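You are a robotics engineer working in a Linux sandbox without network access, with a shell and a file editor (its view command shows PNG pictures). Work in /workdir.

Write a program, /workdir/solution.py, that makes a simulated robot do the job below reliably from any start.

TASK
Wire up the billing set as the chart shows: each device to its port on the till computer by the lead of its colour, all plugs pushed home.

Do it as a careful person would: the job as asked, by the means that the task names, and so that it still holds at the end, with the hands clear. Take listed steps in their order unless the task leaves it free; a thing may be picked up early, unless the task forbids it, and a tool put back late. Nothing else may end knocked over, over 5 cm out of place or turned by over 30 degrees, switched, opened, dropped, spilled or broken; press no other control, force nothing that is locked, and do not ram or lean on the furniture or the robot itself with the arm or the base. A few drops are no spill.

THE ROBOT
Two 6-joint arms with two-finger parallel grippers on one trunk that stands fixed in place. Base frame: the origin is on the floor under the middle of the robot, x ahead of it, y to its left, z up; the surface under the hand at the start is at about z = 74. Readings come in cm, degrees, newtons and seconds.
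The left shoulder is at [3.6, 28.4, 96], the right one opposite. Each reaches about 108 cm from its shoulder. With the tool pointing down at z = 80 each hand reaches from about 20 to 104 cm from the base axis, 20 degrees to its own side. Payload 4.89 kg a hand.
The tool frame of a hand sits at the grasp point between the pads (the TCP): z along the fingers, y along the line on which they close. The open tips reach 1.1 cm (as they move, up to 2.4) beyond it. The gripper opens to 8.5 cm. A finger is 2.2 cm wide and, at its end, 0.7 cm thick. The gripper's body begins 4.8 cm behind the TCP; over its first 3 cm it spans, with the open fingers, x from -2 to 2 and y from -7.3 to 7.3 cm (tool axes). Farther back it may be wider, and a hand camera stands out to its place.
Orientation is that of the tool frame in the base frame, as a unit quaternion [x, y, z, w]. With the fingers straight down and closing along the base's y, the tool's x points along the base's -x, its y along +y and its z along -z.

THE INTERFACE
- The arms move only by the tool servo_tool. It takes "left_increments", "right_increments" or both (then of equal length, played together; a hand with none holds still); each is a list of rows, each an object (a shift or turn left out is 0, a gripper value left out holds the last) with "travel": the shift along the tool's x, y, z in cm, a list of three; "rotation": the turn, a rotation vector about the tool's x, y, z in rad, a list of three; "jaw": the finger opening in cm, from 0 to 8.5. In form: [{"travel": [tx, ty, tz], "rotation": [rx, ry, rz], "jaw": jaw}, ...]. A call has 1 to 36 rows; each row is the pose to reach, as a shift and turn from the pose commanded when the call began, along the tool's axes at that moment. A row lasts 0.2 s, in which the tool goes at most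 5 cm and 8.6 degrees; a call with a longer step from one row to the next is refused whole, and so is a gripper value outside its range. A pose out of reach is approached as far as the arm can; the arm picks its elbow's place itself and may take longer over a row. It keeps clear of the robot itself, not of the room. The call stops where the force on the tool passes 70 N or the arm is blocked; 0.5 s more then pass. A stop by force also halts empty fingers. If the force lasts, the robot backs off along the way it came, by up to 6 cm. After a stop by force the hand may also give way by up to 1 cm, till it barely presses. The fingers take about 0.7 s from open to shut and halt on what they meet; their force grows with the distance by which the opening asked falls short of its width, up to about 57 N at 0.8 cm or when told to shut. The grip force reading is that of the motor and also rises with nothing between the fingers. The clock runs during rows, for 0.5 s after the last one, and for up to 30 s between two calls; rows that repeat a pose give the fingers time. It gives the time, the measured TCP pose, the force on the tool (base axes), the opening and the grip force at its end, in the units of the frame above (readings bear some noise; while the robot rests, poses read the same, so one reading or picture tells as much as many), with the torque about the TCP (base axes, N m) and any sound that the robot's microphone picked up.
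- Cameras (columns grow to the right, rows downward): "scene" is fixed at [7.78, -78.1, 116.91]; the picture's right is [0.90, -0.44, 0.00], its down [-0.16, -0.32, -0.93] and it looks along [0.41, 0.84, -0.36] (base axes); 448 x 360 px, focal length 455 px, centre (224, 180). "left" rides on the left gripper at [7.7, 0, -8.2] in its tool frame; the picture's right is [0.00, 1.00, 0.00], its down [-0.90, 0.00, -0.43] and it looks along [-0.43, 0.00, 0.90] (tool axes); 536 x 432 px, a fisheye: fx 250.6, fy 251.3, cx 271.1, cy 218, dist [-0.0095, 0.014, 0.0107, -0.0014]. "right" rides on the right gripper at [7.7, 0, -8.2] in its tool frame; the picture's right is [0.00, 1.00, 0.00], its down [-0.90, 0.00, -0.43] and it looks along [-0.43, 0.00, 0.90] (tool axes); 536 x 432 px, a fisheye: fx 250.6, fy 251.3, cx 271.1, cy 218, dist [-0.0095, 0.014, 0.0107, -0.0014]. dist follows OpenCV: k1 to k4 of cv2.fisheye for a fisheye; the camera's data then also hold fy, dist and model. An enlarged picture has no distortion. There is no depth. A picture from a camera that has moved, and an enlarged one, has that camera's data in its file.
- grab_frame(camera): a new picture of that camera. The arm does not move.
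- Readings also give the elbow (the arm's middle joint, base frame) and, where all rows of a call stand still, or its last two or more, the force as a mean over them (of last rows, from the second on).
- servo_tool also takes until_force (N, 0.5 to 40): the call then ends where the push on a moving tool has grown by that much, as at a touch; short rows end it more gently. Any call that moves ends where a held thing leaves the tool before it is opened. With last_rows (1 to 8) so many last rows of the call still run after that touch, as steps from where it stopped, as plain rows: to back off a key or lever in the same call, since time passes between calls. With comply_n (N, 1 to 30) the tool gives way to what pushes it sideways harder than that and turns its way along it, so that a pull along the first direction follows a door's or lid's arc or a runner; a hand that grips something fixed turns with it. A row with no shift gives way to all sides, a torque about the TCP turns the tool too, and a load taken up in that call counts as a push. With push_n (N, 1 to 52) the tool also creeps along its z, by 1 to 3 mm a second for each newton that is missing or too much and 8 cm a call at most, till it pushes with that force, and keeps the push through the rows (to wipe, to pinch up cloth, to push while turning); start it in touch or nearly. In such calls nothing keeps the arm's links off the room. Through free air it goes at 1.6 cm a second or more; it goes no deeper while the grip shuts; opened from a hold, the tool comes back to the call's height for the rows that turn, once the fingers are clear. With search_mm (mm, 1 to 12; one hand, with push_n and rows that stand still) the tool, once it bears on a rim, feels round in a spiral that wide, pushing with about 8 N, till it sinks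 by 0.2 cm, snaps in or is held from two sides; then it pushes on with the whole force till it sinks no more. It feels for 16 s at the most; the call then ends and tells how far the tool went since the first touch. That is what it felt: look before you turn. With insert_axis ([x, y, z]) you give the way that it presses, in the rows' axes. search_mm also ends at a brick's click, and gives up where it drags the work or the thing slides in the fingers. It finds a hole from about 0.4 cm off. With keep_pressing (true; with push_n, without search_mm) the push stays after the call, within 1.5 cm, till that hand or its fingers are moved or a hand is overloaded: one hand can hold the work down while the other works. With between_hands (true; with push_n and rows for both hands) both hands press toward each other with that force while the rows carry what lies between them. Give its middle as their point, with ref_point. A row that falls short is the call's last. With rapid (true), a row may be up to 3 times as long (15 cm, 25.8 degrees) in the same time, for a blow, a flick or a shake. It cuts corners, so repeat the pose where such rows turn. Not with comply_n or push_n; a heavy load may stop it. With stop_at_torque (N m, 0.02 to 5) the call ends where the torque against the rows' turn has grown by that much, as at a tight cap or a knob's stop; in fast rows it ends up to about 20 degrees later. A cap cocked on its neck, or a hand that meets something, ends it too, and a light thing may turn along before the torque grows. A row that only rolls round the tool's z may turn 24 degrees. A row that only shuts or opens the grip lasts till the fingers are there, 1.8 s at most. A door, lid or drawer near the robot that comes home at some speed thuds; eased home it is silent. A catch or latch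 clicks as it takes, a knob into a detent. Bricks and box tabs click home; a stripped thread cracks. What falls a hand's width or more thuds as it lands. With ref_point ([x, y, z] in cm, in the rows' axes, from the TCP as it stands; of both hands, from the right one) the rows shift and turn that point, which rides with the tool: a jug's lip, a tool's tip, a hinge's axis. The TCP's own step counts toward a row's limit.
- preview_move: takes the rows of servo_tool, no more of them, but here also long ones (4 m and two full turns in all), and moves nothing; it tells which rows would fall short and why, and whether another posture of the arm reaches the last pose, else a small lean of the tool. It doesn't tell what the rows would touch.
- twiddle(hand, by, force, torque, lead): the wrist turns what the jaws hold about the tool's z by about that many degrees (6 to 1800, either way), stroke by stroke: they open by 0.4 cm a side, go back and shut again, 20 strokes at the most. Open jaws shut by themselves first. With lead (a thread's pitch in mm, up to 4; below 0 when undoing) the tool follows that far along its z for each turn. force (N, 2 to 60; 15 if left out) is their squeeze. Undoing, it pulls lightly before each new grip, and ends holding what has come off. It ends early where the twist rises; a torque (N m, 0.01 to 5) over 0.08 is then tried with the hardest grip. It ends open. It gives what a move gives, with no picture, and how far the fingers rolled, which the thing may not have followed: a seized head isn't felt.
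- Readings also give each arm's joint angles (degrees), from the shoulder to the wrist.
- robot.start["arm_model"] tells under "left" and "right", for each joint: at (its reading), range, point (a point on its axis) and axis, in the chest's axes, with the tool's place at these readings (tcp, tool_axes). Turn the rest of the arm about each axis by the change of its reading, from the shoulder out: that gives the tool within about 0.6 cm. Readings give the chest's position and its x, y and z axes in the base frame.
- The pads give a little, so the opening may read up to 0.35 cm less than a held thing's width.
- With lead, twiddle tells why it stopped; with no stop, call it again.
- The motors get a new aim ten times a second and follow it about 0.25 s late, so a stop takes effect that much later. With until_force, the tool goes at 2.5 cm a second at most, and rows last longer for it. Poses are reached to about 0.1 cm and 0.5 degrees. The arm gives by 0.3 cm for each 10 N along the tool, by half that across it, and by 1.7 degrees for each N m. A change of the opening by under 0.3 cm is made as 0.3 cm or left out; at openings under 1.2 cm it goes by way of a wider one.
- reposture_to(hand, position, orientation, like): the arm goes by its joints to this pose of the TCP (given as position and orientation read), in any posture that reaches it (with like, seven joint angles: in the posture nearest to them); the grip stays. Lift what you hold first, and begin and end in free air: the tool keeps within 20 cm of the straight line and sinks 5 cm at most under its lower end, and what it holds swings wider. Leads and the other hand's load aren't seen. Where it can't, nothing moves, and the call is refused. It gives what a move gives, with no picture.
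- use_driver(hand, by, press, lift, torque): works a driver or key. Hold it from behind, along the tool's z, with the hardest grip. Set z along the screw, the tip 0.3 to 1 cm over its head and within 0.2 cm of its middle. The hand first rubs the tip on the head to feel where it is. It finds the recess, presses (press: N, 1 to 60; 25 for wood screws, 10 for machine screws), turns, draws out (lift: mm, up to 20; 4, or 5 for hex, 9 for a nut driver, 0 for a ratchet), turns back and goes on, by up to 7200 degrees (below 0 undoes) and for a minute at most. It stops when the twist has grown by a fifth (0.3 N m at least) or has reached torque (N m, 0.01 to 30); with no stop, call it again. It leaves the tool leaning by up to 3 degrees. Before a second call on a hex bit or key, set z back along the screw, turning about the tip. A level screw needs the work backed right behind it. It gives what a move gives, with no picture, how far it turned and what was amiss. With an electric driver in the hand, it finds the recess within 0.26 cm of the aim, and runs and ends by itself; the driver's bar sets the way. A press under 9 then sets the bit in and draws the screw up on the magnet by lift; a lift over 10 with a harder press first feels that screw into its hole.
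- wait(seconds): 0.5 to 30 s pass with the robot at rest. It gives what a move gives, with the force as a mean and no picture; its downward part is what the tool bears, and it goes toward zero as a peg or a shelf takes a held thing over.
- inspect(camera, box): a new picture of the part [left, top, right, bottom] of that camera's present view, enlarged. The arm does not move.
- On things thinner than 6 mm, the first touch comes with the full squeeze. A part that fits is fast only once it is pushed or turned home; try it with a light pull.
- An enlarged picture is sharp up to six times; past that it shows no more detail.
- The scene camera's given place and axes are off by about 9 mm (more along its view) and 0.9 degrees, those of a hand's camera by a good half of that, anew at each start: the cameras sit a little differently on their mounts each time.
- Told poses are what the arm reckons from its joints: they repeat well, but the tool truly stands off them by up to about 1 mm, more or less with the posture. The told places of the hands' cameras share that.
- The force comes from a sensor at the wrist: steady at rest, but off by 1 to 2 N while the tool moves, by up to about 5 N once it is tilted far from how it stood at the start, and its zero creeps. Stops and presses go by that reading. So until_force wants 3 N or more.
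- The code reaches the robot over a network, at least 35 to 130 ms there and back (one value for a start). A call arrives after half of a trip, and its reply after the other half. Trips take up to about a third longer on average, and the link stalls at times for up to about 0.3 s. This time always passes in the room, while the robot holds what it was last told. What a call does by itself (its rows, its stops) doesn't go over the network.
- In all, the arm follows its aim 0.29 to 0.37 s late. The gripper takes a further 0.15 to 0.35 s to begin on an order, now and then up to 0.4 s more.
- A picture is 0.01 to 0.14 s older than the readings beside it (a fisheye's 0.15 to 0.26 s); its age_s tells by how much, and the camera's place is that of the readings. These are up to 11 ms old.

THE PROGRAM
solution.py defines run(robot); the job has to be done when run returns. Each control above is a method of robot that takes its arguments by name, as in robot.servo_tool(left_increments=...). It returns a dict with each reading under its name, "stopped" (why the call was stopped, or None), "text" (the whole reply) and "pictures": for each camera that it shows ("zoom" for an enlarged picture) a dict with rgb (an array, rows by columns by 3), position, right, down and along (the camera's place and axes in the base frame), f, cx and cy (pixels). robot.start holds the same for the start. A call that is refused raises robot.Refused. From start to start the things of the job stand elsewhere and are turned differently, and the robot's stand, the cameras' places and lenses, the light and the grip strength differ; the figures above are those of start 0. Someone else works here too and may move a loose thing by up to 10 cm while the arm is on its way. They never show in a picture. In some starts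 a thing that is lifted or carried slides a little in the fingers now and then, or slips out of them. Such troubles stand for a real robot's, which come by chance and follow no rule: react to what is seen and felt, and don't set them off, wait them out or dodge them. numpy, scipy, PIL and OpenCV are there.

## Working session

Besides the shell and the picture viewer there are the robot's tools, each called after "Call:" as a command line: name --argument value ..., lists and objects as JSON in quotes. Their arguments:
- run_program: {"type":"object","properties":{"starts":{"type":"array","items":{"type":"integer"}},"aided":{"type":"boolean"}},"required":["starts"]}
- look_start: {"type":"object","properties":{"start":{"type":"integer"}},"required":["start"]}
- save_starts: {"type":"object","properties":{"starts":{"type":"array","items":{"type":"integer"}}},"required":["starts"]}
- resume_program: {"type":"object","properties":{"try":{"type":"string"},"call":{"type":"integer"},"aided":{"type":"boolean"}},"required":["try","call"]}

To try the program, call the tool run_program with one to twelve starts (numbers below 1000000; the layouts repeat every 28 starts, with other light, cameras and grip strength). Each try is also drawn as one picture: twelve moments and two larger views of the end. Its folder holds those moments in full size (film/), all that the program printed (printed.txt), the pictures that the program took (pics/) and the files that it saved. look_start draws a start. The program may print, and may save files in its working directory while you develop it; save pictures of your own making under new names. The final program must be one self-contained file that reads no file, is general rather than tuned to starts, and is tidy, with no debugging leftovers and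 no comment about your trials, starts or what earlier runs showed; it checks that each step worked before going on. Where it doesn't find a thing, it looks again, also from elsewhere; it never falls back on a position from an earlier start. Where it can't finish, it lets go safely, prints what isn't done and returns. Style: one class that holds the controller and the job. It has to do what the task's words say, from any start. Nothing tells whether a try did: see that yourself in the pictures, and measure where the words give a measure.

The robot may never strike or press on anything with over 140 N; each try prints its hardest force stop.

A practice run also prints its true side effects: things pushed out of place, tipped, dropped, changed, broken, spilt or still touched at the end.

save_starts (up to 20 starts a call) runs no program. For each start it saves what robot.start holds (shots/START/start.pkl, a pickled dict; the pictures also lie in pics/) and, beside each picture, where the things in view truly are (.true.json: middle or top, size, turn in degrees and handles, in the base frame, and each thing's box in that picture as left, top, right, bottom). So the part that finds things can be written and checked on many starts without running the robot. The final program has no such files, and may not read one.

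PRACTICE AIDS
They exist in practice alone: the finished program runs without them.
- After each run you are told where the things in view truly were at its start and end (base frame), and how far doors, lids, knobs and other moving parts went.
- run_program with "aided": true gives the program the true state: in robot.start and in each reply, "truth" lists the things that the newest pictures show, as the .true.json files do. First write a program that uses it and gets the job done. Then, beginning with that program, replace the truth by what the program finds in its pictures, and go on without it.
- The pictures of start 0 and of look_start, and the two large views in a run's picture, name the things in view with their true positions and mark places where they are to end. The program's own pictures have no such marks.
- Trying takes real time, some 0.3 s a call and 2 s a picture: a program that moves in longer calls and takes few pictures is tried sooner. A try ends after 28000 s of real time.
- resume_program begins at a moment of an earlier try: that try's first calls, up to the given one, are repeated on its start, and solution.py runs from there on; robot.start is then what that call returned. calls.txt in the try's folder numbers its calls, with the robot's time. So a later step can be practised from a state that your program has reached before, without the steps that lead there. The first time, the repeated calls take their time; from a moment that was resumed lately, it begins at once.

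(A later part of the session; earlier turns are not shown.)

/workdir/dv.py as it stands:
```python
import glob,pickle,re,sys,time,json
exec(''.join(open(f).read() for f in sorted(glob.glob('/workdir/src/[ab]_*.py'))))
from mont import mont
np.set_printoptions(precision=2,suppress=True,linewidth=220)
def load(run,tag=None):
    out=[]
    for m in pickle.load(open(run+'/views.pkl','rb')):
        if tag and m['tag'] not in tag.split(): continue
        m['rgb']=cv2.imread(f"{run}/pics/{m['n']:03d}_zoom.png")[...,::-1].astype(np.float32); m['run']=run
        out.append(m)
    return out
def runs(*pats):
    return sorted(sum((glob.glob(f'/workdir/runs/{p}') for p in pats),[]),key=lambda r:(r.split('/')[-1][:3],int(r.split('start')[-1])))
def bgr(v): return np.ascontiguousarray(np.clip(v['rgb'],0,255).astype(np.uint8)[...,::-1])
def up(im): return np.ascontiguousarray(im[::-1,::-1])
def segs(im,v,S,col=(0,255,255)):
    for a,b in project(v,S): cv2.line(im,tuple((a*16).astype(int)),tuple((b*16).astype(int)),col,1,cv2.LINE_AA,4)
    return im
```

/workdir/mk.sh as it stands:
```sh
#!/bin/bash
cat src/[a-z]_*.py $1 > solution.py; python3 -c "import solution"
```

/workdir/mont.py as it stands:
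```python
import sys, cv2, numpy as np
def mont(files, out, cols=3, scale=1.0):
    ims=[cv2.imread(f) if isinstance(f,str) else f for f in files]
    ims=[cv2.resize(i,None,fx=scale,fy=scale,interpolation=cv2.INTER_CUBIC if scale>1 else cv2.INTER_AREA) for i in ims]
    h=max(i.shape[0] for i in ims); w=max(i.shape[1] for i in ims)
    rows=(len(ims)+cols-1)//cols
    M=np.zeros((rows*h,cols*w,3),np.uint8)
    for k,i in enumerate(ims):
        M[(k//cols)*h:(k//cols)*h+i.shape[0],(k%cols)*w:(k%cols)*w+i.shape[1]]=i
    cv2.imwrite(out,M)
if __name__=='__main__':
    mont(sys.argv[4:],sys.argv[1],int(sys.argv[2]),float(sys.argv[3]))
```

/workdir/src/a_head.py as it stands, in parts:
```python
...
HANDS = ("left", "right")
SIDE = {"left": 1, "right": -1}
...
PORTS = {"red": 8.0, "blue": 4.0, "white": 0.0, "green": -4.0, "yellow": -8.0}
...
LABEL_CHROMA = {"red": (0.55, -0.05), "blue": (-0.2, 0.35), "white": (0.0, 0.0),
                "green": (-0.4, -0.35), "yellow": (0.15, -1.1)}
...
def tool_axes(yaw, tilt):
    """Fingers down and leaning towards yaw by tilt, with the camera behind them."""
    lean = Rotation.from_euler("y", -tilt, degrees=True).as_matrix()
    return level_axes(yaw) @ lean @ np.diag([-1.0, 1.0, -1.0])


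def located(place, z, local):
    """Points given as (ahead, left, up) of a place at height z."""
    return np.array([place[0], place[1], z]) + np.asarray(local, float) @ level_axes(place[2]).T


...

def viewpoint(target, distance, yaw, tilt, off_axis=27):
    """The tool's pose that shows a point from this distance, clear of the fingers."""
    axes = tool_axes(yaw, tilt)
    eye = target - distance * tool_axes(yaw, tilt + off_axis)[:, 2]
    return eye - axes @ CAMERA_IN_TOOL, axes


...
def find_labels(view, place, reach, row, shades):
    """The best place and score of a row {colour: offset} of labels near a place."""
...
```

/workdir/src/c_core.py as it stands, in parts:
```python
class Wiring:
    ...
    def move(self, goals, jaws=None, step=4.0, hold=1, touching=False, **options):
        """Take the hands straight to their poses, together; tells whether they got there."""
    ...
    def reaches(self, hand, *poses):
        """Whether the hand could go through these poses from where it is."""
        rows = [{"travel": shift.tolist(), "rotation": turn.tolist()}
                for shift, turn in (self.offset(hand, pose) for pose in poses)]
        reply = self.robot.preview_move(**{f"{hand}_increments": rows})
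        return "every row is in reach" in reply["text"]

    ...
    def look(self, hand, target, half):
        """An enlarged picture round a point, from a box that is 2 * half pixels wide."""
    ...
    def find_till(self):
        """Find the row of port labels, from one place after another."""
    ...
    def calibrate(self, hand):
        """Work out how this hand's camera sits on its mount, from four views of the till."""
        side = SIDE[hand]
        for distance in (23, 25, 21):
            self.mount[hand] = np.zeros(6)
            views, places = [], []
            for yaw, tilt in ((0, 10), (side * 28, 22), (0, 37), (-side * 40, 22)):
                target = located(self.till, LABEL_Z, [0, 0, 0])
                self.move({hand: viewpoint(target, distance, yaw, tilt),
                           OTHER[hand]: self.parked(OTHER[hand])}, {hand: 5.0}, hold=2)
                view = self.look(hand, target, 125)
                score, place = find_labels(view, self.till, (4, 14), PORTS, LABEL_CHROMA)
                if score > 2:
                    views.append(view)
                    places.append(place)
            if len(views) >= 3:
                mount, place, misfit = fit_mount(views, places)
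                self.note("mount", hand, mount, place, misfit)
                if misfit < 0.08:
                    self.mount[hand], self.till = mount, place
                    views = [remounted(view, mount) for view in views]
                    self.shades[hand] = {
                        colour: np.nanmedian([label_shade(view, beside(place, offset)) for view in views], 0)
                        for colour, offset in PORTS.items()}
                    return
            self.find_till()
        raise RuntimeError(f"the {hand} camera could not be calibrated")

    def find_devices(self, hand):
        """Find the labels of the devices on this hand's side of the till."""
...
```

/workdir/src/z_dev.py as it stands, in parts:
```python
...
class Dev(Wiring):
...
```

```bash
cd /workdir; python3 - <<'E'
s=open('dv.py').read()
s=s.replace("""    for m in pickle.load(open(run+'/views.pkl','rb')):""","""    for m,f in zip(pickle.load(open(run+'/views.pkl','rb')),sorted(glob.glob(run+'/pics/*_zoom.png'),key=lambda f:int(f.split('/')[-1].split('_')[0]))):""")
s=s.replace("""cv2.imread(f"{run}/pics/{m['n']:03d}_zoom.png")""","cv2.imread(f)")
open('dv.py','w').write(s)
E
python3 - <<'E'
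from dv import *
V=load('runs/011_start9'); print([(v['n'],v['tag']) for v in V])
mont([up(bgr(v)) for v in V],'view/a.png',5,.6)
E
```

```text
[(2, 'find_till'), (3, 'find_till'), (5, 'calibrate'), (7, 'calibrate'), (9, 'calibrate'), (11, 'calibrate'), (13, 'find_devices'), (15, 'calibrate'), (17, 'calibrate'), (19, 'calibrate'), (21, 'calibrate'), (23, 'find_devices'), (25, 'survey'), (26, 'survey')]
```

View /workdir/view/a.png

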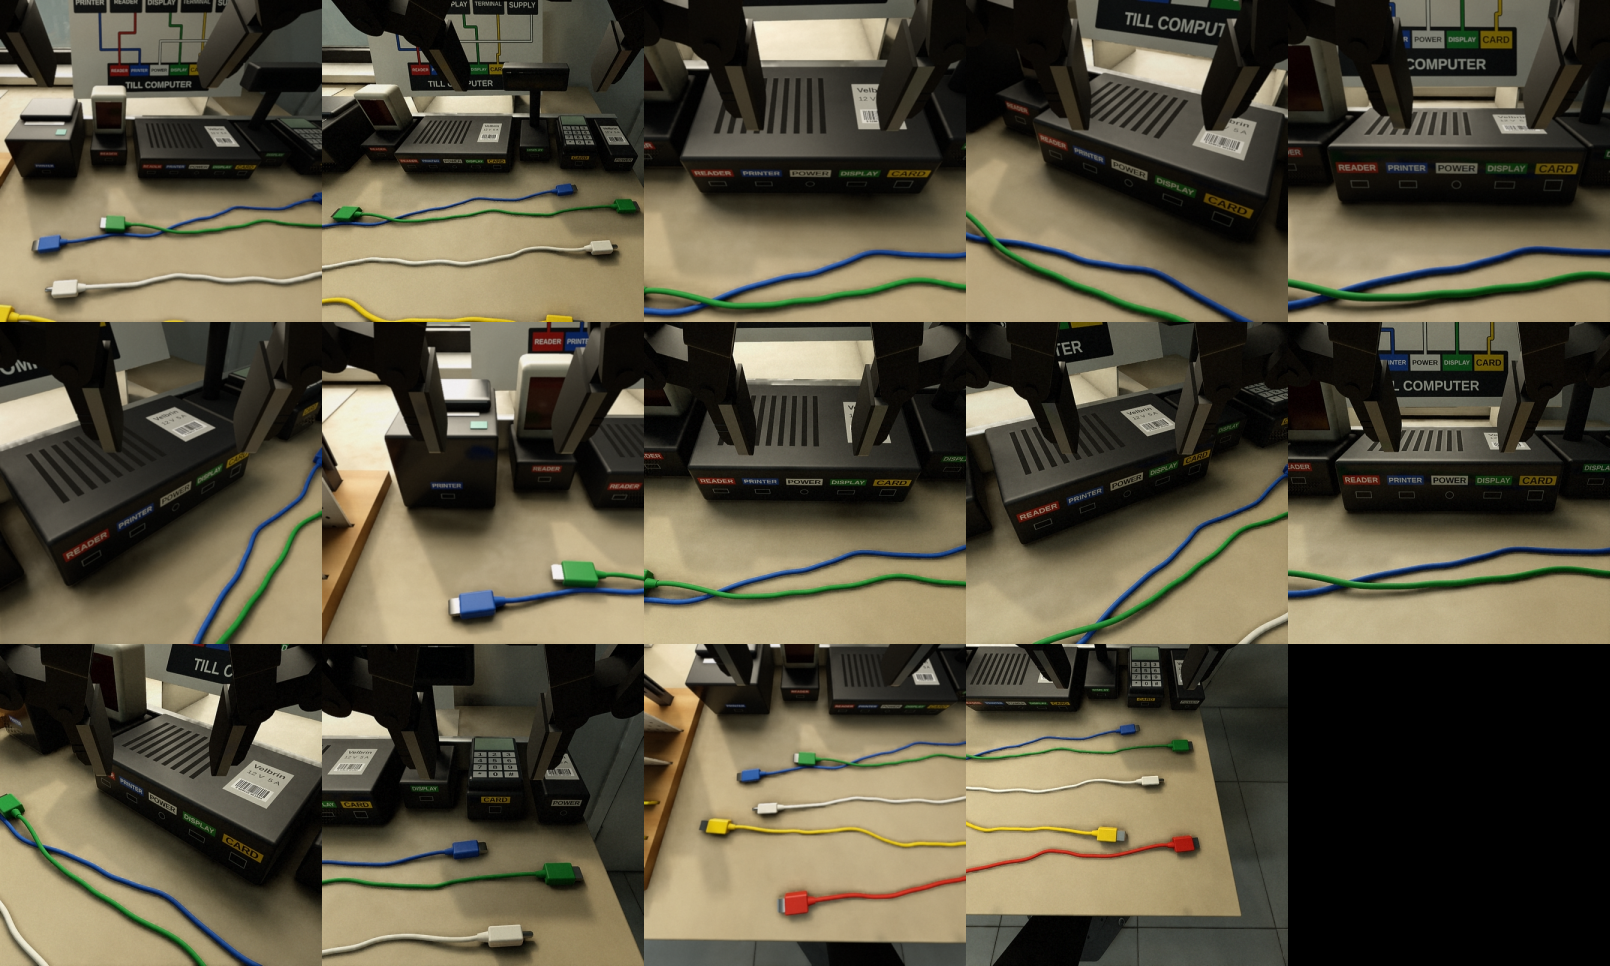

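```bash
cd /workdir; sed -i 's/off_axis=27/off_axis=24/' src/a_head.py; sed -i 's/{hand: 5.0}, hold=2/hold=2/; s/((0, 10), (side \* 28, 22), (0, 37), (-side \* 40, 22))/((0, 12), (side * 28, 25), (0, 40), (-side * 38, 25))/' src/c_core.py
cat > e8.py <<'E'

def survey(w):
    w.move({h:(located(w.till,95,[-7.5,SIDE[h]*17-3,0]),tool_axes(0,0)) for h in HANDS},{h:8.5 for h in HANDS},hold=2)
    for h in HANDS: w.look(h,located(w.till,74,[-11,SIDE[h]*17-3,0]),150)
def hover(w,T,colour):
    P=sorted([t for t in T if t['name']==colour+' plug'],key=lambda t:-t['centre'][1])
    if len(P)<2: return
    goals={}
    for h,t in zip(HANDS,P):
        C=np.array(t['centre']); g=(C+[0,0,11],tool_axes(t['yaw']+90,10))
        if C[0]<w.till[0]-8 and w.reaches(h,g): goals[h]=g
    if not goals: return
    w.move(goals,{h:3.5 for h in goals},hold=2)
    for h,t in zip(HANDS,P):
        if h in goals: w.look(h,np.array(t['centre']),80)
def run(robot):
    w=Dev(robot)
    w.find_till()
    for h in HANDS:
        w.calibrate(h); w.find_devices(h)
    T=w.robot.grab_frame(camera='scene')['truth']
    survey(w)
    hover(w,T,'white'); hover(w,T,['red','yellow','green','blue'][int(w.till[0]+w.till[1]+w.devices['blue'][0]*10)%4])
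E
./mk.sh e8.py
```

```text
(no output)
```

Call:
run_program --starts '[2,3,4,5,8,10,11,13,15,19,22,24]' --aided true

```text
start 2: the program ran to its end; ended at 40 s after 37 calls; force stops 0; side effects: none; picture: runs/012_start2/film.png
truly, at the start (base frame, cm): blue lead middle [50.8, 13.8, 74.3]; blue plug middle [48.1, 35.7, 74.5], turned 7.0 degrees; blue plug middle [53.5, -8.1, 74.5], turned -173.0 degrees; red lead middle [31.9, -0.9, 74.3]; red plug middle [30.8, 21.2, 74.5], turned 3.0 degrees; red plug middle [33.2, -22.9, 74.5], turned -177.0 degrees; green lead middle [50.8, 3.7, 74.3]; green plug middle [47.9, 25.6, 74.6], turned 8.0 degrees; green plug middle [54.0, -18.2, 74.6], turned -171.0 degrees; yellow lead middle [36.4, 11.6, 74.3]; yellow plug middle [37.0, 33.9, 74.7], turned -2.0 degrees; yellow plug middle [35.8, -10.7, 74.7], turned 178.0 degrees; white lead middle [42.5, -2.6, 74.3]; white plug middle [38.6, 19.2, 74.6], turned 10.0 degrees; white plug middle [46.4, -24.3, 74.6], turned -170.0 degrees; price display middle [64.2, -9.9, 83.0], turned -90.0 degrees
truly, at the end (base frame, cm): blue lead middle [50.8, 13.8, 74.3]; blue plug middle [48.1, 35.7, 74.5], turned 7.0 degrees; blue plug middle [53.5, -8.1, 74.5], turned -173.0 degrees; red lead middle [31.9, -0.9, 74.3]; red plug middle [30.8, 21.2, 74.5], turned 3.0 degrees; red plug middle [33.2, -22.9, 74.5], turned -177.0 degrees; green lead middle [50.8, 3.7, 74.3]; green plug middle [47.9, 25.6, 74.6], turned 8.0 degrees; green plug middle [54.0, -18.2, 74.6], turned -171.0 degrees; yellow lead middle [36.4, 11.6, 74.3]; yellow plug middle [37.0, 33.9, 74.7], turned -2.0 degrees; yellow plug middle [35.8, -10.7, 74.7], turned 178.0 degrees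; white lead middle [42.5, -2.6, 74.3]; white plug middle [38.6, 19.2, 74.6], turned 10.0 degrees; white plug middle [46.4, -24.3, 74.6], turned -170.0 degrees; price fence middle [37.2, 50.3, 76.1], turned -90.0 degrees

start 3: the program ran to its end; ended at 40 s after 35 calls; force stops 0; side effects: none; picture: runs/012_start3/film.png
truly, at the start (base frame, cm): blue lead middle [43.1, 2.3, 74.3]; blue plug middle [38.2, 23.6, 74.5], turned 9.0 degrees; blue plug middle [47.9, -19.0, 74.5], turned -177.0 degrees; red lead middle [26.6, -13.8, 74.3]; red plug middle [26.5, 8.3, 74.5], turned 0.0 degrees; red plug middle [26.9, -35.9, 74.5], turned -180.0 degrees; green lead middle [43.4, -8.4, 74.4]; green plug middle [43.5, 13.6, 74.6], turned 6.0 degrees; green plug middle [44.8, -30.3, 74.6], turned -172.0 degrees; yellow lead middle [30.9, 0.6, 74.3]; yellow plug middle [31.7, 22.9, 74.7], turned -2.0 degrees; yellow plug middle [30.1, -21.6, 74.7], turned 178.0 degrees; white lead middle [37.1, -9.2, 74.3]; white plug middle [36.2, 12.9, 74.6], turned 2.0 degrees; white plug middle [37.9, -31.3, 74.6], turned -178.0 degrees; receipt printer middle [55.1, 21.5, 79.3], turned -93.0 degrees
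truly, at the end (base frame, cm): blue lead middle [43.1, 2.3, 74.3]; blue plug middle [38.2, 23.6, 74.5], turned 9.0 degrees; blue plug middle [47.9, -19.0, 74.5], turned -177.0 degrees; red lead middle [26.6, -13.8, 74.3]; red plug middle [26.5, 8.3, 74.5], turned 0.0 degrees; red plug middle [26.9, -35.9, 74.5], turned -180.0 degrees; green lead middle [43.4, -8.4, 74.4]; green plug middle [43.5, 13.6, 74.6], turned 6.0 degrees; green plug middle [44.8, -30.3, 74.6], turned -172.0 degrees; yellow lead middle [30.9, 0.6, 74.3]; yellow plug middle [31.7, 22.9, 74.7], turned -2.0 degrees; yellow plug middle [30.1, -21.6, 74.7], turned 178.0 degrees; white lead middle [37.1, -9.2, 74.3]; white plug middle [36.2, 12.9, 74.6], turned 2.0 degrees; white plug middle [37.9, -31.3, 74.6], turned -178.0 degrees; back panel middle [41.7, 40.3, 79.4], turned -90.0 degrees

start 4: the program ran to its end; ended at 43 s after 35 calls; force stops 0; side effects: none; picture: runs/012_start4/film.png
truly, at the start (base frame, cm): blue lead middle [47.6, 15.5, 74.4]; blue plug middle [37.6, 35.1, 74.5], turned -148.0 degrees; blue plug middle [55.2, -5.2, 74.5], turned 19.0 degrees; red lead middle [33.2, -3.9, 74.3]; red plug middle [31.0, 18.1, 74.5], turned 10.0 degrees; red plug middle [34.2, -26.0, 74.5], turned -179.0 degrees; green lead middle [43.6, 7.5, 74.5]; green plug middle [49.8, 28.2, 74.6], turned -5.0 degrees; green plug middle [29.9, -8.7, 74.6], turned 113.0 degrees; yellow lead middle [34.1, 9.4, 74.4]; yellow plug middle [34.4, 31.6, 74.7], turned -1.0 degrees; yellow plug middle [35.2, -12.9, 74.8], turned -175.0 degrees; white lead middle [38.8, -1.4, 74.3]; white plug middle [37.9, 20.8, 74.6], turned 2.0 degrees; white plug middle [39.7, -23.4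, 74.6], turned -178.0 degrees; slotted upright middle [58.5, 45.8, 86.2], turned -90.0 degrees
truly, at the end (base frame, cm): blue lead middle [47.6, 15.5, 74.4]; blue plug middle [37.6, 35.1, 74.5], turned -148.0 degrees; blue plug middle [55.2, -5.2, 74.5], turned 19.0 degrees; red lead middle [33.2, -3.9, 74.3]; red plug middle [31.0, 18.1, 74.5], turned 10.0 degrees; red plug middle [34.2, -26.0, 74.5], turned -179.0 degrees; green lead middle [43.6, 7.5, 74.5]; green plug middle [49.8, 28.2, 74.6], turned -5.0 degrees; green plug middle [29.9, -8.7, 74.6], turned 113.0 degrees; yellow lead middle [34.1, 9.4, 74.4]; yellow plug middle [34.4, 31.6, 74.7], turned -1.0 degrees; yellow plug middle [35.2, -12.9, 74.8], turned -175.0 degrees; white lead middle [38.8, -1.4, 74.3]; white plug middle [37.9, 20.8, 74.6], turned 2.0 degrees; white plug middle [39.7, -23.4, 74.6], turned -178.0 degrees; price fence middle [37.2, 50.3, 76.1], turned -90.0 degrees

start 5: the program ran to its end; ended at 41 s after 36 calls; force stops 0; side effects: none; picture: runs/012_start5/film.png
truly, at the start (base frame, cm): blue lead middle [46.9, -6.8, 74.3]; blue plug middle [45.4, 15.2, 74.5], turned 4.0 degrees; blue plug middle [48.3, -28.9, 74.5], turned -176.0 degrees; red lead middle [27.5, -16.9, 74.3]; red plug middle [28.7, 5.2, 74.5], turned -3.0 degrees; red plug middle [26.5, -38.9, 74.5], turned 177.0 degrees; green lead middle [44.4, -18.9, 74.3]; green plug middle [44.0, 3.2, 74.6], turned 2.0 degrees; green plug middle [44.3, -41.0, 74.6], turned 179.0 degrees; yellow lead middle [34.5, -8.9, 74.3]; yellow plug middle [32.2, 13.2, 74.7], turned -1.0 degrees; yellow plug middle [38.0, -30.9, 74.7], turned -174.0 degrees; white lead middle [36.1,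 -5.9, 74.4]; white plug middle [38.2, 16.1, 74.6], turned -5.0 degrees; white plug middle [33.8, -27.9, 74.6], turned -179.0 degrees; bar code reader middle [59.1, 5.8, 80.7], turned -90.0 degrees
truly, at the end (base frame, cm): blue lead middle [46.9, -6.8, 74.3]; blue plug middle [45.4, 15.2, 74.5], turned 4.0 degrees; blue plug middle [48.3, -28.9, 74.5], turned -176.0 degrees; red lead middle [27.5, -16.9, 74.3]; red plug middle [28.7, 5.2, 74.5], turned -3.0 degrees; red plug middle [26.5, -38.9, 74.5], turned 177.0 degrees; green lead middle [44.4, -18.9, 74.3]; green plug middle [44.0, 3.2, 74.6], turned 2.0 degrees; green plug middle [44.3, -41.0, 74.6], turned 179.0 degrees; yellow lead middle [34.5, -8.9, 74.3]; yellow plug middle [32.2, 13.2, 74.7], turned -1.0 degrees; yellow plug middle [38.0, -30.9, 74.7], turned -174.0 degrees; white lead middle [36.1, -5.9, 74.4]; white plug middle [38.2, 16.1, 74.6], turned -5.0 degrees; white plug middle [33.8, -27.9, 74.6], turned -179.0 degrees; power supply middle [54.7, -41.3, 76.4], turned -94.0 degrees

start 8: the program ran to its end; ended at 41 s after 35 calls; force stops 0; side effects: none; picture: runs/012_start8/film.png
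truly, at the start (base frame, cm): blue lead middle [47.9, -1.9, 74.3]; blue plug middle [45.7, 20.0, 74.5], turned 6.0 degrees; blue plug middle [51.3, -23.7, 74.6], turned -172.0 degrees; red lead middle [33.4, -10.8, 74.3]; red plug middle [30.6, 11.1, 74.5], turned 8.0 degrees; red plug middle [36.4, -32.7, 74.5], turned -172.0 degrees; green lead middle [50.1, -13.2, 74.3]; green plug middle [53.4, 8.6, 74.6], turned -8.0 degrees; green plug middle [47.9, -35.2, 74.6], turned 177.0 degrees; yellow lead middle [48.1, -2.7, 74.4]; yellow plug middle [52.7, 18.8, 74.7], turned -3.0 degrees; yellow plug middle [44.7, -24.4, 74.7], turned -177.0 degrees; white lead middle [39.4, -10.9, 74.3]; white plug middle [37.9, 11.2, 74.6], turned 4.0 degrees; white plug middle [40.7, -32.9, 74.6], turned -176.0 degrees; bar code reader middle [64.2, 10.8, 80.7], turned -90.0 degrees
truly, at the end (base frame, cm): blue lead middle [47.9, -1.9, 74.3]; blue plug middle [45.7, 20.0, 74.5], turned 6.0 degrees; blue plug middle [51.3, -23.7, 74.6], turned -172.0 degrees; red lead middle [33.4, -10.8, 74.3]; red plug middle [30.6, 11.1, 74.5], turned 8.0 degrees; red plug middle [36.4, -32.7, 74.5], turned -172.0 degrees; green lead middle [50.1, -13.2, 74.3]; green plug middle [53.4, 8.6, 74.6], turned -8.0 degrees; green plug middle [47.9, -35.2, 74.6], turned 177.0 degrees; yellow lead middle [48.1, -2.7, 74.4]; yellow plug middle [52.7, 18.8, 74.7], turned -3.0 degrees; yellow plug middle [44.7, -24.4, 74.7], turned -177.0 degrees; white lead middle [39.4, -10.9, 74.3]; white plug middle [37.9, 11.2, 74.6], turned 4.0 degrees; white plug middle [40.7, -32.9, 74.6], turned -176.0 degrees; receipt printer middle [62.7, 21.8, 79.3], turned -90.0 degrees

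start 10: the program ran to its end; ended at 41 s after 37 calls; force stops 0; side effects: none; picture: runs/012_start10/film.png
truly, at the start (base frame, cm): blue lead middle [42.1, 17.5, 74.3]; blue plug middle [38.6, 39.4, 74.5], turned 9.0 degrees; blue plug middle [45.6, -4.3, 74.5], turned -171.0 degrees; red lead middle [26.5, 4.8, 74.3]; red plug middle [25.7, 26.9, 74.5], turned 2.0 degrees; red plug middle [27.5, -17.2, 74.5], turned -178.0 degrees; green lead middle [48.5, 5.0, 74.3]; green plug middle [51.0, 27.0, 74.6], turned -6.0 degrees; green plug middle [46.3, -17.0, 74.6], turned 174.0 degrees; yellow lead middle [31.5, 14.1, 74.3]; yellow plug middle [33.9, 36.3, 74.7], turned -6.0 degrees; yellow plug middle [29.2, -8.0, 74.7], turned 174.0 degrees; white lead middle [37.9, 6.2, 74.3]; white plug middle [36.6, 28.3, 74.6], turned 3.0 degrees; white plug middle [39.0, -15.9, 74.6], turned -177.0 degrees; price display middle [59.2, -4.9, 83.0], turned -90.0 degrees
truly, at the end (base frame, cm): blue lead middle [42.1, 17.5, 74.3]; blue plug middle [38.6, 39.4, 74.5], turned 9.0 degrees; blue plug middle [45.6, -4.3, 74.5], turned -171.0 degrees; red lead middle [26.5, 4.8, 74.3]; red plug middle [25.7, 26.9, 74.5], turned 2.0 degrees; red plug middle [27.5, -17.2, 74.5], turned -178.0 degrees; green lead middle [48.5, 5.0, 74.3]; green plug middle [51.0, 27.0, 74.6], turned -6.0 degrees; green plug middle [46.3, -17.0, 74.6], turned 174.0 degrees; yellow lead middle [31.5, 14.1, 74.3]; yellow plug middle [33.9, 36.3, 74.7], turned -6.0 degrees; yellow plug middle [29.2, -8.0, 74.7], turned 174.0 degrees; white lead middle [37.9, 6.2, 74.3]; white plug middle [36.6, 28.3, 74.6], turned 3.0 degrees; white plug middle [39.0, -15.9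, 74.6], turned -177.0 degrees; price fence middle [32.2, 55.3, 76.1], turned -90.0 degrees

start 11: the program ran to its end; ended at 43 s after 35 calls; force stops 0; side effects: none; picture: runs/012_start11/film.png
truly, at the start (base frame, cm): blue lead middle [51.6, 17.7, 74.3]; blue plug middle [54.2, 39.3, 74.5], turned -3.0 degrees; blue plug middle [42.4, -1.4, 74.6], turned 136.0 degrees; red lead middle [39.5, 6.5, 74.3]; red plug middle [38.0, 28.4, 74.5], turned 0.0 degrees; red plug middle [40.9, -15.4, 74.5], turned 179.0 degrees; green lead middle [52.6, 3.1, 74.4]; green plug middle [54.5, 24.9, 74.6], turned -12.0 degrees; green plug middle [52.6, -19.0, 74.6], turned 178.0 degrees; yellow lead middle [42.1, 14.2, 74.4]; yellow plug middle [45.0, 36.2, 74.7], turned -8.0 degrees; yellow plug middle [38.3, -7.7, 74.7], turned 174.0 degrees; white lead middle [51.2, 9.4, 74.3]; white plug middle [50.8, 31.5, 74.6], turned -1.0 degrees; white plug middle [47.2, -11.1, 74.7], turned 142.0 degrees; receipt printer middle [65.1, 37.0, 79.3], turned -93.0 degrees
truly, at the end (base frame, cm): blue lead middle [51.6, 17.7, 74.3]; blue plug middle [54.2, 39.3, 74.5], turned -3.0 degrees; blue plug middle [42.4, -1.4, 74.6], turned 136.0 degrees; red lead middle [39.5, 6.5, 74.3]; red plug middle [38.0, 28.4, 74.5], turned 0.0 degrees; red plug middle [40.9, -15.4, 74.5], turned 179.0 degrees; green lead middle [52.6, 3.1, 74.4]; green plug middle [54.5, 24.9, 74.6], turned -12.0 degrees; green plug middle [52.6, -19.0, 74.6], turned 178.0 degrees; yellow lead middle [42.1, 14.2, 74.4]; yellow plug middle [45.0, 36.2, 74.7], turned -8.0 degrees; yellow plug middle [38.3, -7.7, 74.7], turned 174.0 degrees; white lead middle [51.2, 9.4, 74.3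]; white plug middle [50.8, 31.5, 74.6], turned -1.0 degrees; white plug middle [47.2, -11.1, 74.7], turned 142.0 degrees; receipt printer middle [65.1, 37.0, 79.3], turned -93.0 degrees

start 13: the program ran to its end; ended at 41 s after 33 calls; force stops 0; side effects: none; picture: runs/012_start13/film.png
truly, at the start (base frame, cm): blue lead middle [53.3, 9.8, 74.4]; blue plug middle [48.2, 31.3, 74.5], turned 13.0 degrees; blue plug middle [57.0, -11.9, 74.5], turned -174.0 degrees; red lead middle [35.0, 3.6, 74.3]; red plug middle [34.6, 25.7, 74.5], turned 1.0 degrees; red plug middle [35.5, -18.5, 74.5], turned -179.0 degrees; green lead middle [51.8, -1.0, 74.3]; green plug middle [53.6, 21.0, 74.9], turned -4.0 degrees; green plug middle [50.2, -23.1, 74.6], turned 175.0 degrees; yellow lead middle [40.0, -2.6, 74.3]; yellow plug middle [41.2, 19.7, 74.7], turned -3.0 degrees; yellow plug middle [38.9, -24.9, 74.7], turned 177.0 degrees; white lead middle [50.5, 11.1, 74.3]; white plug middle [57.0, 32.1, 74.6], turned -16.0 degrees; white plug middle [45.1, -10.2, 74.6], turned 167.0 degrees; card terminal middle [66.7, -18.7, 76.9], turned -88.0 degrees
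truly, at the end (base frame, cm): blue lead middle [53.3, 9.8, 74.4]; blue plug middle [48.2, 31.3, 74.5], turned 13.0 degrees; blue plug middle [57.0, -11.9, 74.5], turned -174.0 degrees; red lead middle [35.0, 3.6, 74.3]; red plug middle [34.6, 25.7, 74.5], turned 1.0 degrees; red plug middle [35.5, -18.5, 74.5], turned -179.0 degrees; green lead middle [51.8, -1.0, 74.3]; green plug middle [53.6, 21.0, 74.9], turned -4.0 degrees; green plug middle [50.2, -23.1, 74.6], turned 175.0 degrees; yellow lead middle [40.0, -2.6, 74.3]; yellow plug middle [41.2, 19.7, 74.7], turned -3.0 degrees; yellow plug middle [38.9, -24.9, 74.7], turned 177.0 degrees; white lead middle [50.5, 11.1, 74.3]; white plug middle [57.0, 32.1, 74.6], turned -16.0 degrees; white plug middle [45.1, -10.2, 74.6], turned 167.0 degrees; receipt printer middle [66.6, 32.2, 79.3], turned -85.0 degrees

start 15: the program ran to its end; ended at 39 s after 37 calls; force stops 0; side effects: none; picture: runs/012_start15/film.png
truly, at the start (base frame, cm): blue lead middle [56.5, 3.1, 74.3]; blue plug middle [57.0, 25.2, 74.5], turned -1.0 degrees; blue plug middle [56.1, -19.0, 74.5], turned 179.0 degrees; red lead middle [35.4, -9.9, 74.3]; red plug middle [35.6, 12.2, 74.5], turned 0.0 degrees; red plug middle [35.4, -32.0, 74.5], turned 180.0 degrees; green lead middle [52.3, -8.0, 74.3]; green plug middle [54.4, 14.0, 74.6], turned -5.0 degrees; green plug middle [50.4, -30.0, 74.6], turned 175.0 degrees; yellow lead middle [45.4, -0.1, 74.3]; yellow plug middle [48.0, 21.9, 74.7], turned 1.0 degrees; yellow plug middle [42.5, -22.0, 74.7], turned 178.0 degrees; white lead middle [44.9, -12.6, 74.4]; white plug middle [45.4, 9.5, 74.7], turned 0.0 degrees; white plug middle [43.4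, -34.6, 74.6], turned 178.0 degrees; receipt printer middle [66.6, 21.2, 79.3], turned -91.0 degrees
truly, at the end (base frame, cm): blue lead middle [56.5, 3.1, 74.3]; blue plug middle [57.0, 25.2, 74.5], turned -1.0 degrees; blue plug middle [56.1, -19.0, 74.5], turned 179.0 degrees; red lead middle [35.4, -9.9, 74.3]; red plug middle [35.6, 12.2, 74.5], turned 0.0 degrees; red plug middle [35.4, -32.0, 74.5], turned 180.0 degrees; green lead middle [52.3, -8.0, 74.3]; green plug middle [54.4, 14.0, 74.6], turned -5.0 degrees; green plug middle [50.4, -30.0, 74.6], turned 175.0 degrees; yellow lead middle [45.4, -0.1, 74.3]; yellow plug middle [48.0, 21.9, 74.7], turned 1.0 degrees; yellow plug middle [42.5, -22.0, 74.7], turned 178.0 degrees; white lead middle [44.9, -12.6, 74.4]; white plug middle [45.4, 9.5, 74.7], turned 0.0 degrees; white plug middle [43.4, -34.6, 74.6], turned 178.0 degrees; price fence middle [38.0, 40.3, 76.1], turned -90.0 degrees

start 19: the program crashed; ended at 40 s after 36 calls; force stops 0; side effects: none; picture: runs/012_start19/film.png
truly, at the start (base frame, cm): blue lead middle [46.4, -5.6, 74.3]; blue plug middle [44.1, 16.4, 74.5], turned 6.0 degrees; blue plug middle [48.6, -27.6, 74.5], turned -174.0 degrees; red lead middle [25.7, -9.6, 74.3]; red plug middle [26.9, 12.5, 74.5], turned -3.0 degrees; red plug middle [24.6, -31.6, 74.5], turned 177.0 degrees; green lead middle [42.6, -15.0, 74.3]; green plug middle [43.3, 7.0, 74.6], turned -2.0 degrees; green plug middle [42.0, -37.2, 74.6], turned 178.0 degrees; yellow lead middle [33.9, -6.3, 74.3]; yellow plug middle [36.6, 15.8, 74.7], turned -7.0 degrees; yellow plug middle [31.2, -28.4, 74.7], turned 173.0 degrees; white lead middle [37.0, -16.2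, 74.3]; white plug middle [36.4, 5.9, 74.6], turned 1.0 degrees; white plug middle [37.5, -38.3, 74.6], turned -179.0 degrees; bar code reader middle [56.8, 6.3, 80.7], turned -93.0 degrees
truly, at the end (base frame, cm): blue lead middle [46.4, -5.6, 74.3]; blue plug middle [44.1, 16.4, 74.5], turned 6.0 degrees; blue plug middle [48.6, -27.6, 74.5], turned -174.0 degrees; red lead middle [25.7, -9.6, 74.3]; red plug middle [26.9, 12.5, 74.5], turned -3.0 degrees; red plug middle [24.6, -31.6, 74.5], turned 177.0 degrees; green lead middle [42.6, -15.0, 74.3]; green plug middle [43.3, 7.0, 74.6], turned -2.0 degrees; green plug middle [42.0, -37.2, 74.6], turned 178.0 degrees; yellow lead middle [33.9, -6.3, 74.3]; yellow plug middle [36.6, 15.8, 74.7], turned -7.0 degrees; yellow plug middle [31.2, -28.4, 74.7], turned 173.0 degrees; white lead middle [37.0, -16.2, 74.3]; white plug middle [36.4, 5.9, 74.6], turned 1.0 degrees; white plug middle [37.5, -38.3, 74.6], turned -179.0 degrees; slotted upright middle [53.5, 30.8, 86.2], turned -90.0 degrees
Traceback (most recent call last):
  File "solution.py", line 461, in run
    w.calibrate(h); w.find_devices(h)
    ~~~~~~~~~~~^^^
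  File "solution.py", line 376, in calibrate
    raise RuntimeError(f"the {hand} camera could not be calibrated")
RuntimeError: the left camera could not be calibrated

start 22: the program ran to its end; ended at 39 s after 37 calls; force stops 0; side effects: none; picture: runs/012_start22/film.png
truly, at the start (base frame, cm): blue lead middle [52.7, 0.1, 74.3]; blue plug middle [49.4, 22.0, 74.5], turned 9.0 degrees; blue plug middle [56.0, -21.7, 74.5], turned -171.0 degrees; red lead middle [36.9, -12.7, 74.3]; red plug middle [35.0, 9.4, 74.5], turned 5.0 degrees; red plug middle [38.9, -34.7, 74.5], turned -175.0 degrees; green lead middle [52.1, -11.6, 74.3]; green plug middle [52.5, 10.5, 74.6], turned 0.0 degrees; green plug middle [51.9, -33.7, 74.6], turned 179.0 degrees; yellow lead middle [41.4, 2.0, 74.3]; yellow plug middle [39.7, 24.2, 74.7], turned 4.0 degrees; yellow plug middle [43.1, -20.2, 74.7], turned -176.0 degrees; white lead middle [45.4, -8.3, 74.3]; white plug middle [43.5, 13.7, 74.6], turned 5.0 degrees; white plug middle [47.2, -30.4, 74.6], turned -175.0 degrees; slotted upright middle [63.5, 35.8, 86.2], turned -90.0 degrees
truly, at the end (base frame, cm): blue lead middle [52.7, 0.1, 74.3]; blue plug middle [49.4, 22.0, 74.5], turned 9.0 degrees; blue plug middle [56.0, -21.7, 74.5], turned -171.0 degrees; red lead middle [36.9, -12.7, 74.3]; red plug middle [35.0, 9.4, 74.5], turned 5.0 degrees; red plug middle [38.9, -34.7, 74.5], turned -175.0 degrees; green lead middle [52.1, -11.6, 74.3]; green plug middle [52.5, 10.5, 74.6], turned 0.0 degrees; green plug middle [51.9, -33.7, 74.6], turned 179.0 degrees; yellow lead middle [41.4, 2.0, 74.3]; yellow plug middle [39.7, 24.2, 74.7], turned 4.0 degrees; yellow plug middle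 [43.1, -20.2, 74.7], turned -176.0 degrees; white lead middle [45.4, -8.3, 74.3]; white plug middle [43.5, 13.7, 74.6], turned 5.0 degrees; white plug middle [47.2, -30.4, 74.6], turned -175.0 degrees; power supply middle [67.9, -36.4, 76.4], turned -90.0 degrees

start 24: the program crashed; ended at 56 s after 46 calls; force stops 0; side effects: none; picture: runs/012_start24/film.png
truly, at the start (base frame, cm): blue lead middle [47.4, 17.1, 74.3]; blue plug middle [44.2, 39.0, 74.5], turned 8.0 degrees; blue plug middle [50.6, -4.8, 74.5], turned -172.0 degrees; red lead middle [32.8, 5.3, 74.3]; red plug middle [36.5, 26.9, 74.6], turned -20.0 degrees; red plug middle [31.8, -16.8, 74.5], turned 178.0 degrees; green lead middle [51.7, 9.9, 74.3]; green plug middle [50.3, 31.9, 74.6], turned 4.0 degrees; green plug middle [53.1, -12.2, 74.6], turned -176.0 degrees; yellow lead middle [34.3, 14.4, 74.3]; yellow plug middle [31.7, 36.5, 74.7], turned 4.0 degrees; yellow plug middle [37.0, -7.7, 74.7], turned -173.0 degrees; white lead middle [39.8, 7.6, 74.3]; white plug middle [39.5, 29.8, 74.6], turned 1.0 degrees; white plug middle [40.1, -14.5, 74.6], turned -179.0 degrees; price display middle [64.2, -4.9, 83.0], turned -90.0 degrees
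truly, at the end (base frame, cm): blue lead middle [47.4, 17.1, 74.3]; blue plug middle [44.2, 39.0, 74.5], turned 8.0 degrees; blue plug middle [50.6, -4.8, 74.5], turned -172.0 degrees; red lead middle [32.8, 5.3, 74.3]; red plug middle [36.5, 26.9, 74.6], turned -20.0 degrees; red plug middle [31.8, -16.8, 74.5], turned 178.0 degrees; green lead middle [51.7, 9.9, 74.3]; green plug middle [50.3, 31.9, 74.6], turned 4.0 degrees; green plug middle [53.1, -12.2, 74.6], turned -176.0 degrees; yellow lead middle [34.3, 14.4, 74.3]; yellow plug middle [31.7, 36.5, 74.7], turned 4.0 degrees; yellow plug middle [37.0, -7.7, 74.7], turned -173.0 degrees; white lead middle [39.8, 7.6, 74.3]; white plug middle [39.5, 29.8, 74.6], turned 1.0 degrees; white plug middle [40.1, -14.5, 74.6], turned -179.0 degrees; till computer middle [61.9, 10.4, 76.7], turned -89.0 degrees
Traceback (most recent call last):
  File "solution.py", line 461, in run
    w.calibrate(h); w.find_devices(h)
    ~~~~~~~~~~~^^^
  File "solution.py", line 376, in calibrate
    raise RuntimeError(f"the {hand} camera could not be calibrated")
RuntimeError: the right camera could not be calibrated
```

```bash
cd /workdir; for r in $(ls -d runs/012*); do echo $r $(grep -v device $r/log.txt | cut -d' ' -f4- | tr '\n' '|'); grep device $r/log.txt | cut -d' ' -f4- | tr '\n' '|'; echo; done | sed 's/  */ /g'
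```

```text
runs/012_start10 left [-0.02 0.4 0.26 0.01 -0.01 -0. ] [51.49 10.15 -0.01] 0.01|right [-0.04 0.09 -0.17 -0. 0. -0. ] [51.49 10.26 -0.02] 0.01|
red 0.82 [54.49 25.79 -0.25] 0.00|blue 0.96 [47.94 37.16 -2.81] 0.02|white 0.98 [ 51.96 -21.35 0.46] 0.01|green 0.76 [54.42 -4.86 0.01] 0.01|yellow 0.92 [ 52.44 -13.35 0.18] 0.00|
runs/012_start11 left [ 0.57 -0.08 -0.76 -0. 0. 0. ] [61.31 10.13 -0.1 ] 0.01|right [ 0.55 -0.16 -0.5 0.01 -0.01 -0. ] [61.37 10.27 -0.07] 0.01|
red 0.90 [62.39 26.29 -0.23] 0.00|blue 0.98 [58.81 37.3 -3.06] 0.01|white 0.97 [ 59.84 -21.77 -0.85] 0.01|green 0.63 [64.31 -4.88 0.33] 0.01|yellow 0.93 [ 57.51 -13.74 0.34] 0.01|
runs/012_start13 left [ 0.51 0.17 -0.92 -0. -0. 0. ] [61.45 5.22 0.02] 0.01|right [ 0.51 0.3 -0.26 -0. -0.01 -0.01] [61.47 5.1 0.04] 0.01|
red 0.93 [64.18 20.73 -1.7 ] 0.02|blue 0.98 [60.46 31.67 5.43] 0.02|white 0.95 [ 62.01 -26.51 -0.1 ] 0.00|green 0.77 [ 64.4 -10.01 1.68] 0.05|yellow 0.95 [ 61.03 -18.99 1.99] 0.00|
runs/012_start15 left [ 0.87 0.45 -1.34 -0.01 0. -0. ] [61.44 -4.82 0.12] 0.01|right [-0.5 -0.18 -0.9 0.02 0.02 0. ] [61.84 -5.15 -0.28] 0.05|
red 0.87 [64.37 10.83 0.48] 0.01|blue 0.96 [60.42 21.28 -1.26] 0.00|white 0.98 [ 60.44 -36.93 2.3 ] 0.02|green 0.70 [ 64.58 -20.53 -1.45] 0.02|yellow 0.95 [ 62.64 -28.86 0.73] 0.01|
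runs/012_start19

runs/012_start2 left [ 0.28 0.17 -0.34 -0. 0.01 0. ] [56.42 5.23 -0.08] 0.01|right [-0.32 0.15 0.87 0. 0. 0. ] [56.49 5.34 -0.18] 0.02|
red 0.85 [59.39 20.82 -0.97] 0.02|blue 0.98 [56.4 31.81 0.52] 0.02|white 0.98 [ 56.93 -26.37 -0.47] 0.01|green 0.71 [59.45 -9.84 -0.12] 0.01|yellow 0.94 [ 57.42 -18.33 0.07] 0.02|
runs/012_start22 left [ 0.64 -0.86 -0.65 -0. 0. 0. ] [61.43 -4.78 0.05] 0.01|right [-0.36 -0.17 -0.25 0. 0.01 0. ] [61.32 -4.82 0.12] 0.02|
red 0.91 [64.4 10.8 -0.87] 0.01|blue 0.95 [57.63 21.53 -1.77] 0.01|white 0.98 [ 61.77 -36.39 1.16] 0.02|green 0.83 [ 64.19 -19.91 -0.54] 0.01|yellow 0.93 [ 62.27 -28.4 -0.08] 0.02|
runs/012_start24 left [-0.09 0.41 -0.29 -0.01 0. -0.01] [55.7 10.28 0.87] 0.01|
red 0.91 [59.39 25.77 -0.69] 0.01|blue 0.94 [56.41 36.77 0.11] 0.01|
runs/012_start3 left [ 0.51 0.66 0.03 -0.01 -0.01 -0. ] [51.42 -4.77 0.01] 0.01|right [ 0.77 0.26 -0.15 0. 0. 0.01] [51.5 -4.68 -0.05] 0.01|
red 0.95 [54.52 10.79 -1.03] 0.02|blue 0.96 [48.89 21.91 -2.5 ] 0.02|white 0.98 [ 51.92 -37.19 1.96] 0.01|green 0.76 [ 54.48 -19.84 0.19] 0.00|yellow 0.87 [ 52.48 -28.33 0.1 ] 0.00|
runs/012_start4 left [-0.65 0.08 -0.61 -0. 0.02 0. ] [56.49 5.17 -0.05] 0.01|right [-0.07 -0.21 -0.46 -0.01 0. 0.01] [56.48 5.14 -0.08] 0.01|
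red 0.96 [59.32 20.76 0.66] 0.02|blue 0.97 [55.77 31.74 1.18] 0.01|white 0.96 [ 55.09 -26.29 1.52] 0.00|green 0.78 [59.51 -9.94 -0.17] 0.01|yellow 0.97 [ 57.5 -18.46 -0.32] 0.00|
runs/012_start5 left [-1.57 0.16 0.43 -0. 0.02 -0. ] [51.43 -9.83 -0.2 ] 0.01|right [ 0.43 0.51 -0.56 -0. -0.01 -0.01] [51.52 -9.84 -0.08] 0.01|
red 0.91 [54.28 5.77 0.38] 0.01|blue 0.95 [49.49 16.47 4.1 ] 0.01|white 0.99 [ 48.77 -41.01 -4.28] 0.01|green 0.68 [ 54.57 -25.01 1.36] 0.03|yellow 0.94 [ 52.55 -33.5 -0.33] 0.01|
runs/012_start8 left [-0.09 0.08 0.39 -0.01 -0. 0.01] [56.39 -4.85 0. ] 0.01|right [ 0.02 0.25 -0. -0.01 0. -0. ] [56.4 -4.78 0.1 ] 0.01|
red 0.94 [59.36 10.75 -0.25] 0.00|blue 0.87 [56.37 21.74 0.2 ] 0.02|white 0.93 [ 55.66 -36.41 1.49] 0.01|green 0.73 [ 59.36 -19.9 0.08] 0.01|yellow 0.89 [ 57.37 -28.4 0.54] 0.01|
```

```bash
cd /workdir; python3 - <<'E'
from dv import *
ims=[]
for r,sl in (('runs/012_start19',slice(0,6)),('runs/012_start24',slice(7,11)),('runs/012_start15',slice(7,11))):
    V=load(r)[sl]
    for v in V:
        if v['tag']=='find_till': print(find_labels(v,(57,0,0),(12,26),PORTS,LABEL_CHROMA))
        else:
            sc,p=find_labels(v,v['till'],(4,14),PORTS,LABEL_CHROMA); print(r,v['till'],sc,p)
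        ims.append(up(bgr(v))[60:380])
mont(ims,'view/a.png',4,.7)
E
```

```text
(np.float64(2.767946124993279), array([ 51.6, -10.8,   0. ]))
(np.float64(4.092733921124358), array([ 51.4, -10. ,   0. ]))
runs/012_start19 [ 51.4 -10.    0. ] 2.3163993599956005 [ 52.  -10.2   0. ]
runs/012_start19 [ 51.4 -10.    0. ] 2.5763353994261706 [52.4 -9.7  0. ]
runs/012_start19 [ 51.4 -10.    0. ] 1.6650585322961458 [ 53.32 -10.67  -8.  ]
runs/012_start19 [ 51.4 -10.    0. ] 1.78849870804124 [ 51.8 -10.5   0. ]
runs/012_start24 [55.7  10.28  0.87] 1.6252242462140225 [55.51  9.98  0.87]
runs/012_start24 [55.7  10.28  0.87] 1.901299969345371 [55.3  10.18  0.87]
runs/012_start24 [55.7  10.28  0.87] 2.343182220977977 [54.75  9.93  8.87]
runs/012_start24 [55.7  10.28  0.87] 2.100687076670491 [55.71  9.98  0.87]
runs/012_start15 [61.44 -4.82  0.12] 2.3381160087523876 [61.24 -4.42  0.12]
runs/012_start15 [61.44 -4.82  0.12] 2.524988109598871 [61.44 -4.42  0.12]
runs/012_start15 [61.44 -4.82  0.12] 3.6832842417569993 [61.64 -4.52  0.12]
runs/012_start15 [61.44 -4.82  0.12] 2.617806602483179 [61.24 -4.82  0.12]
```

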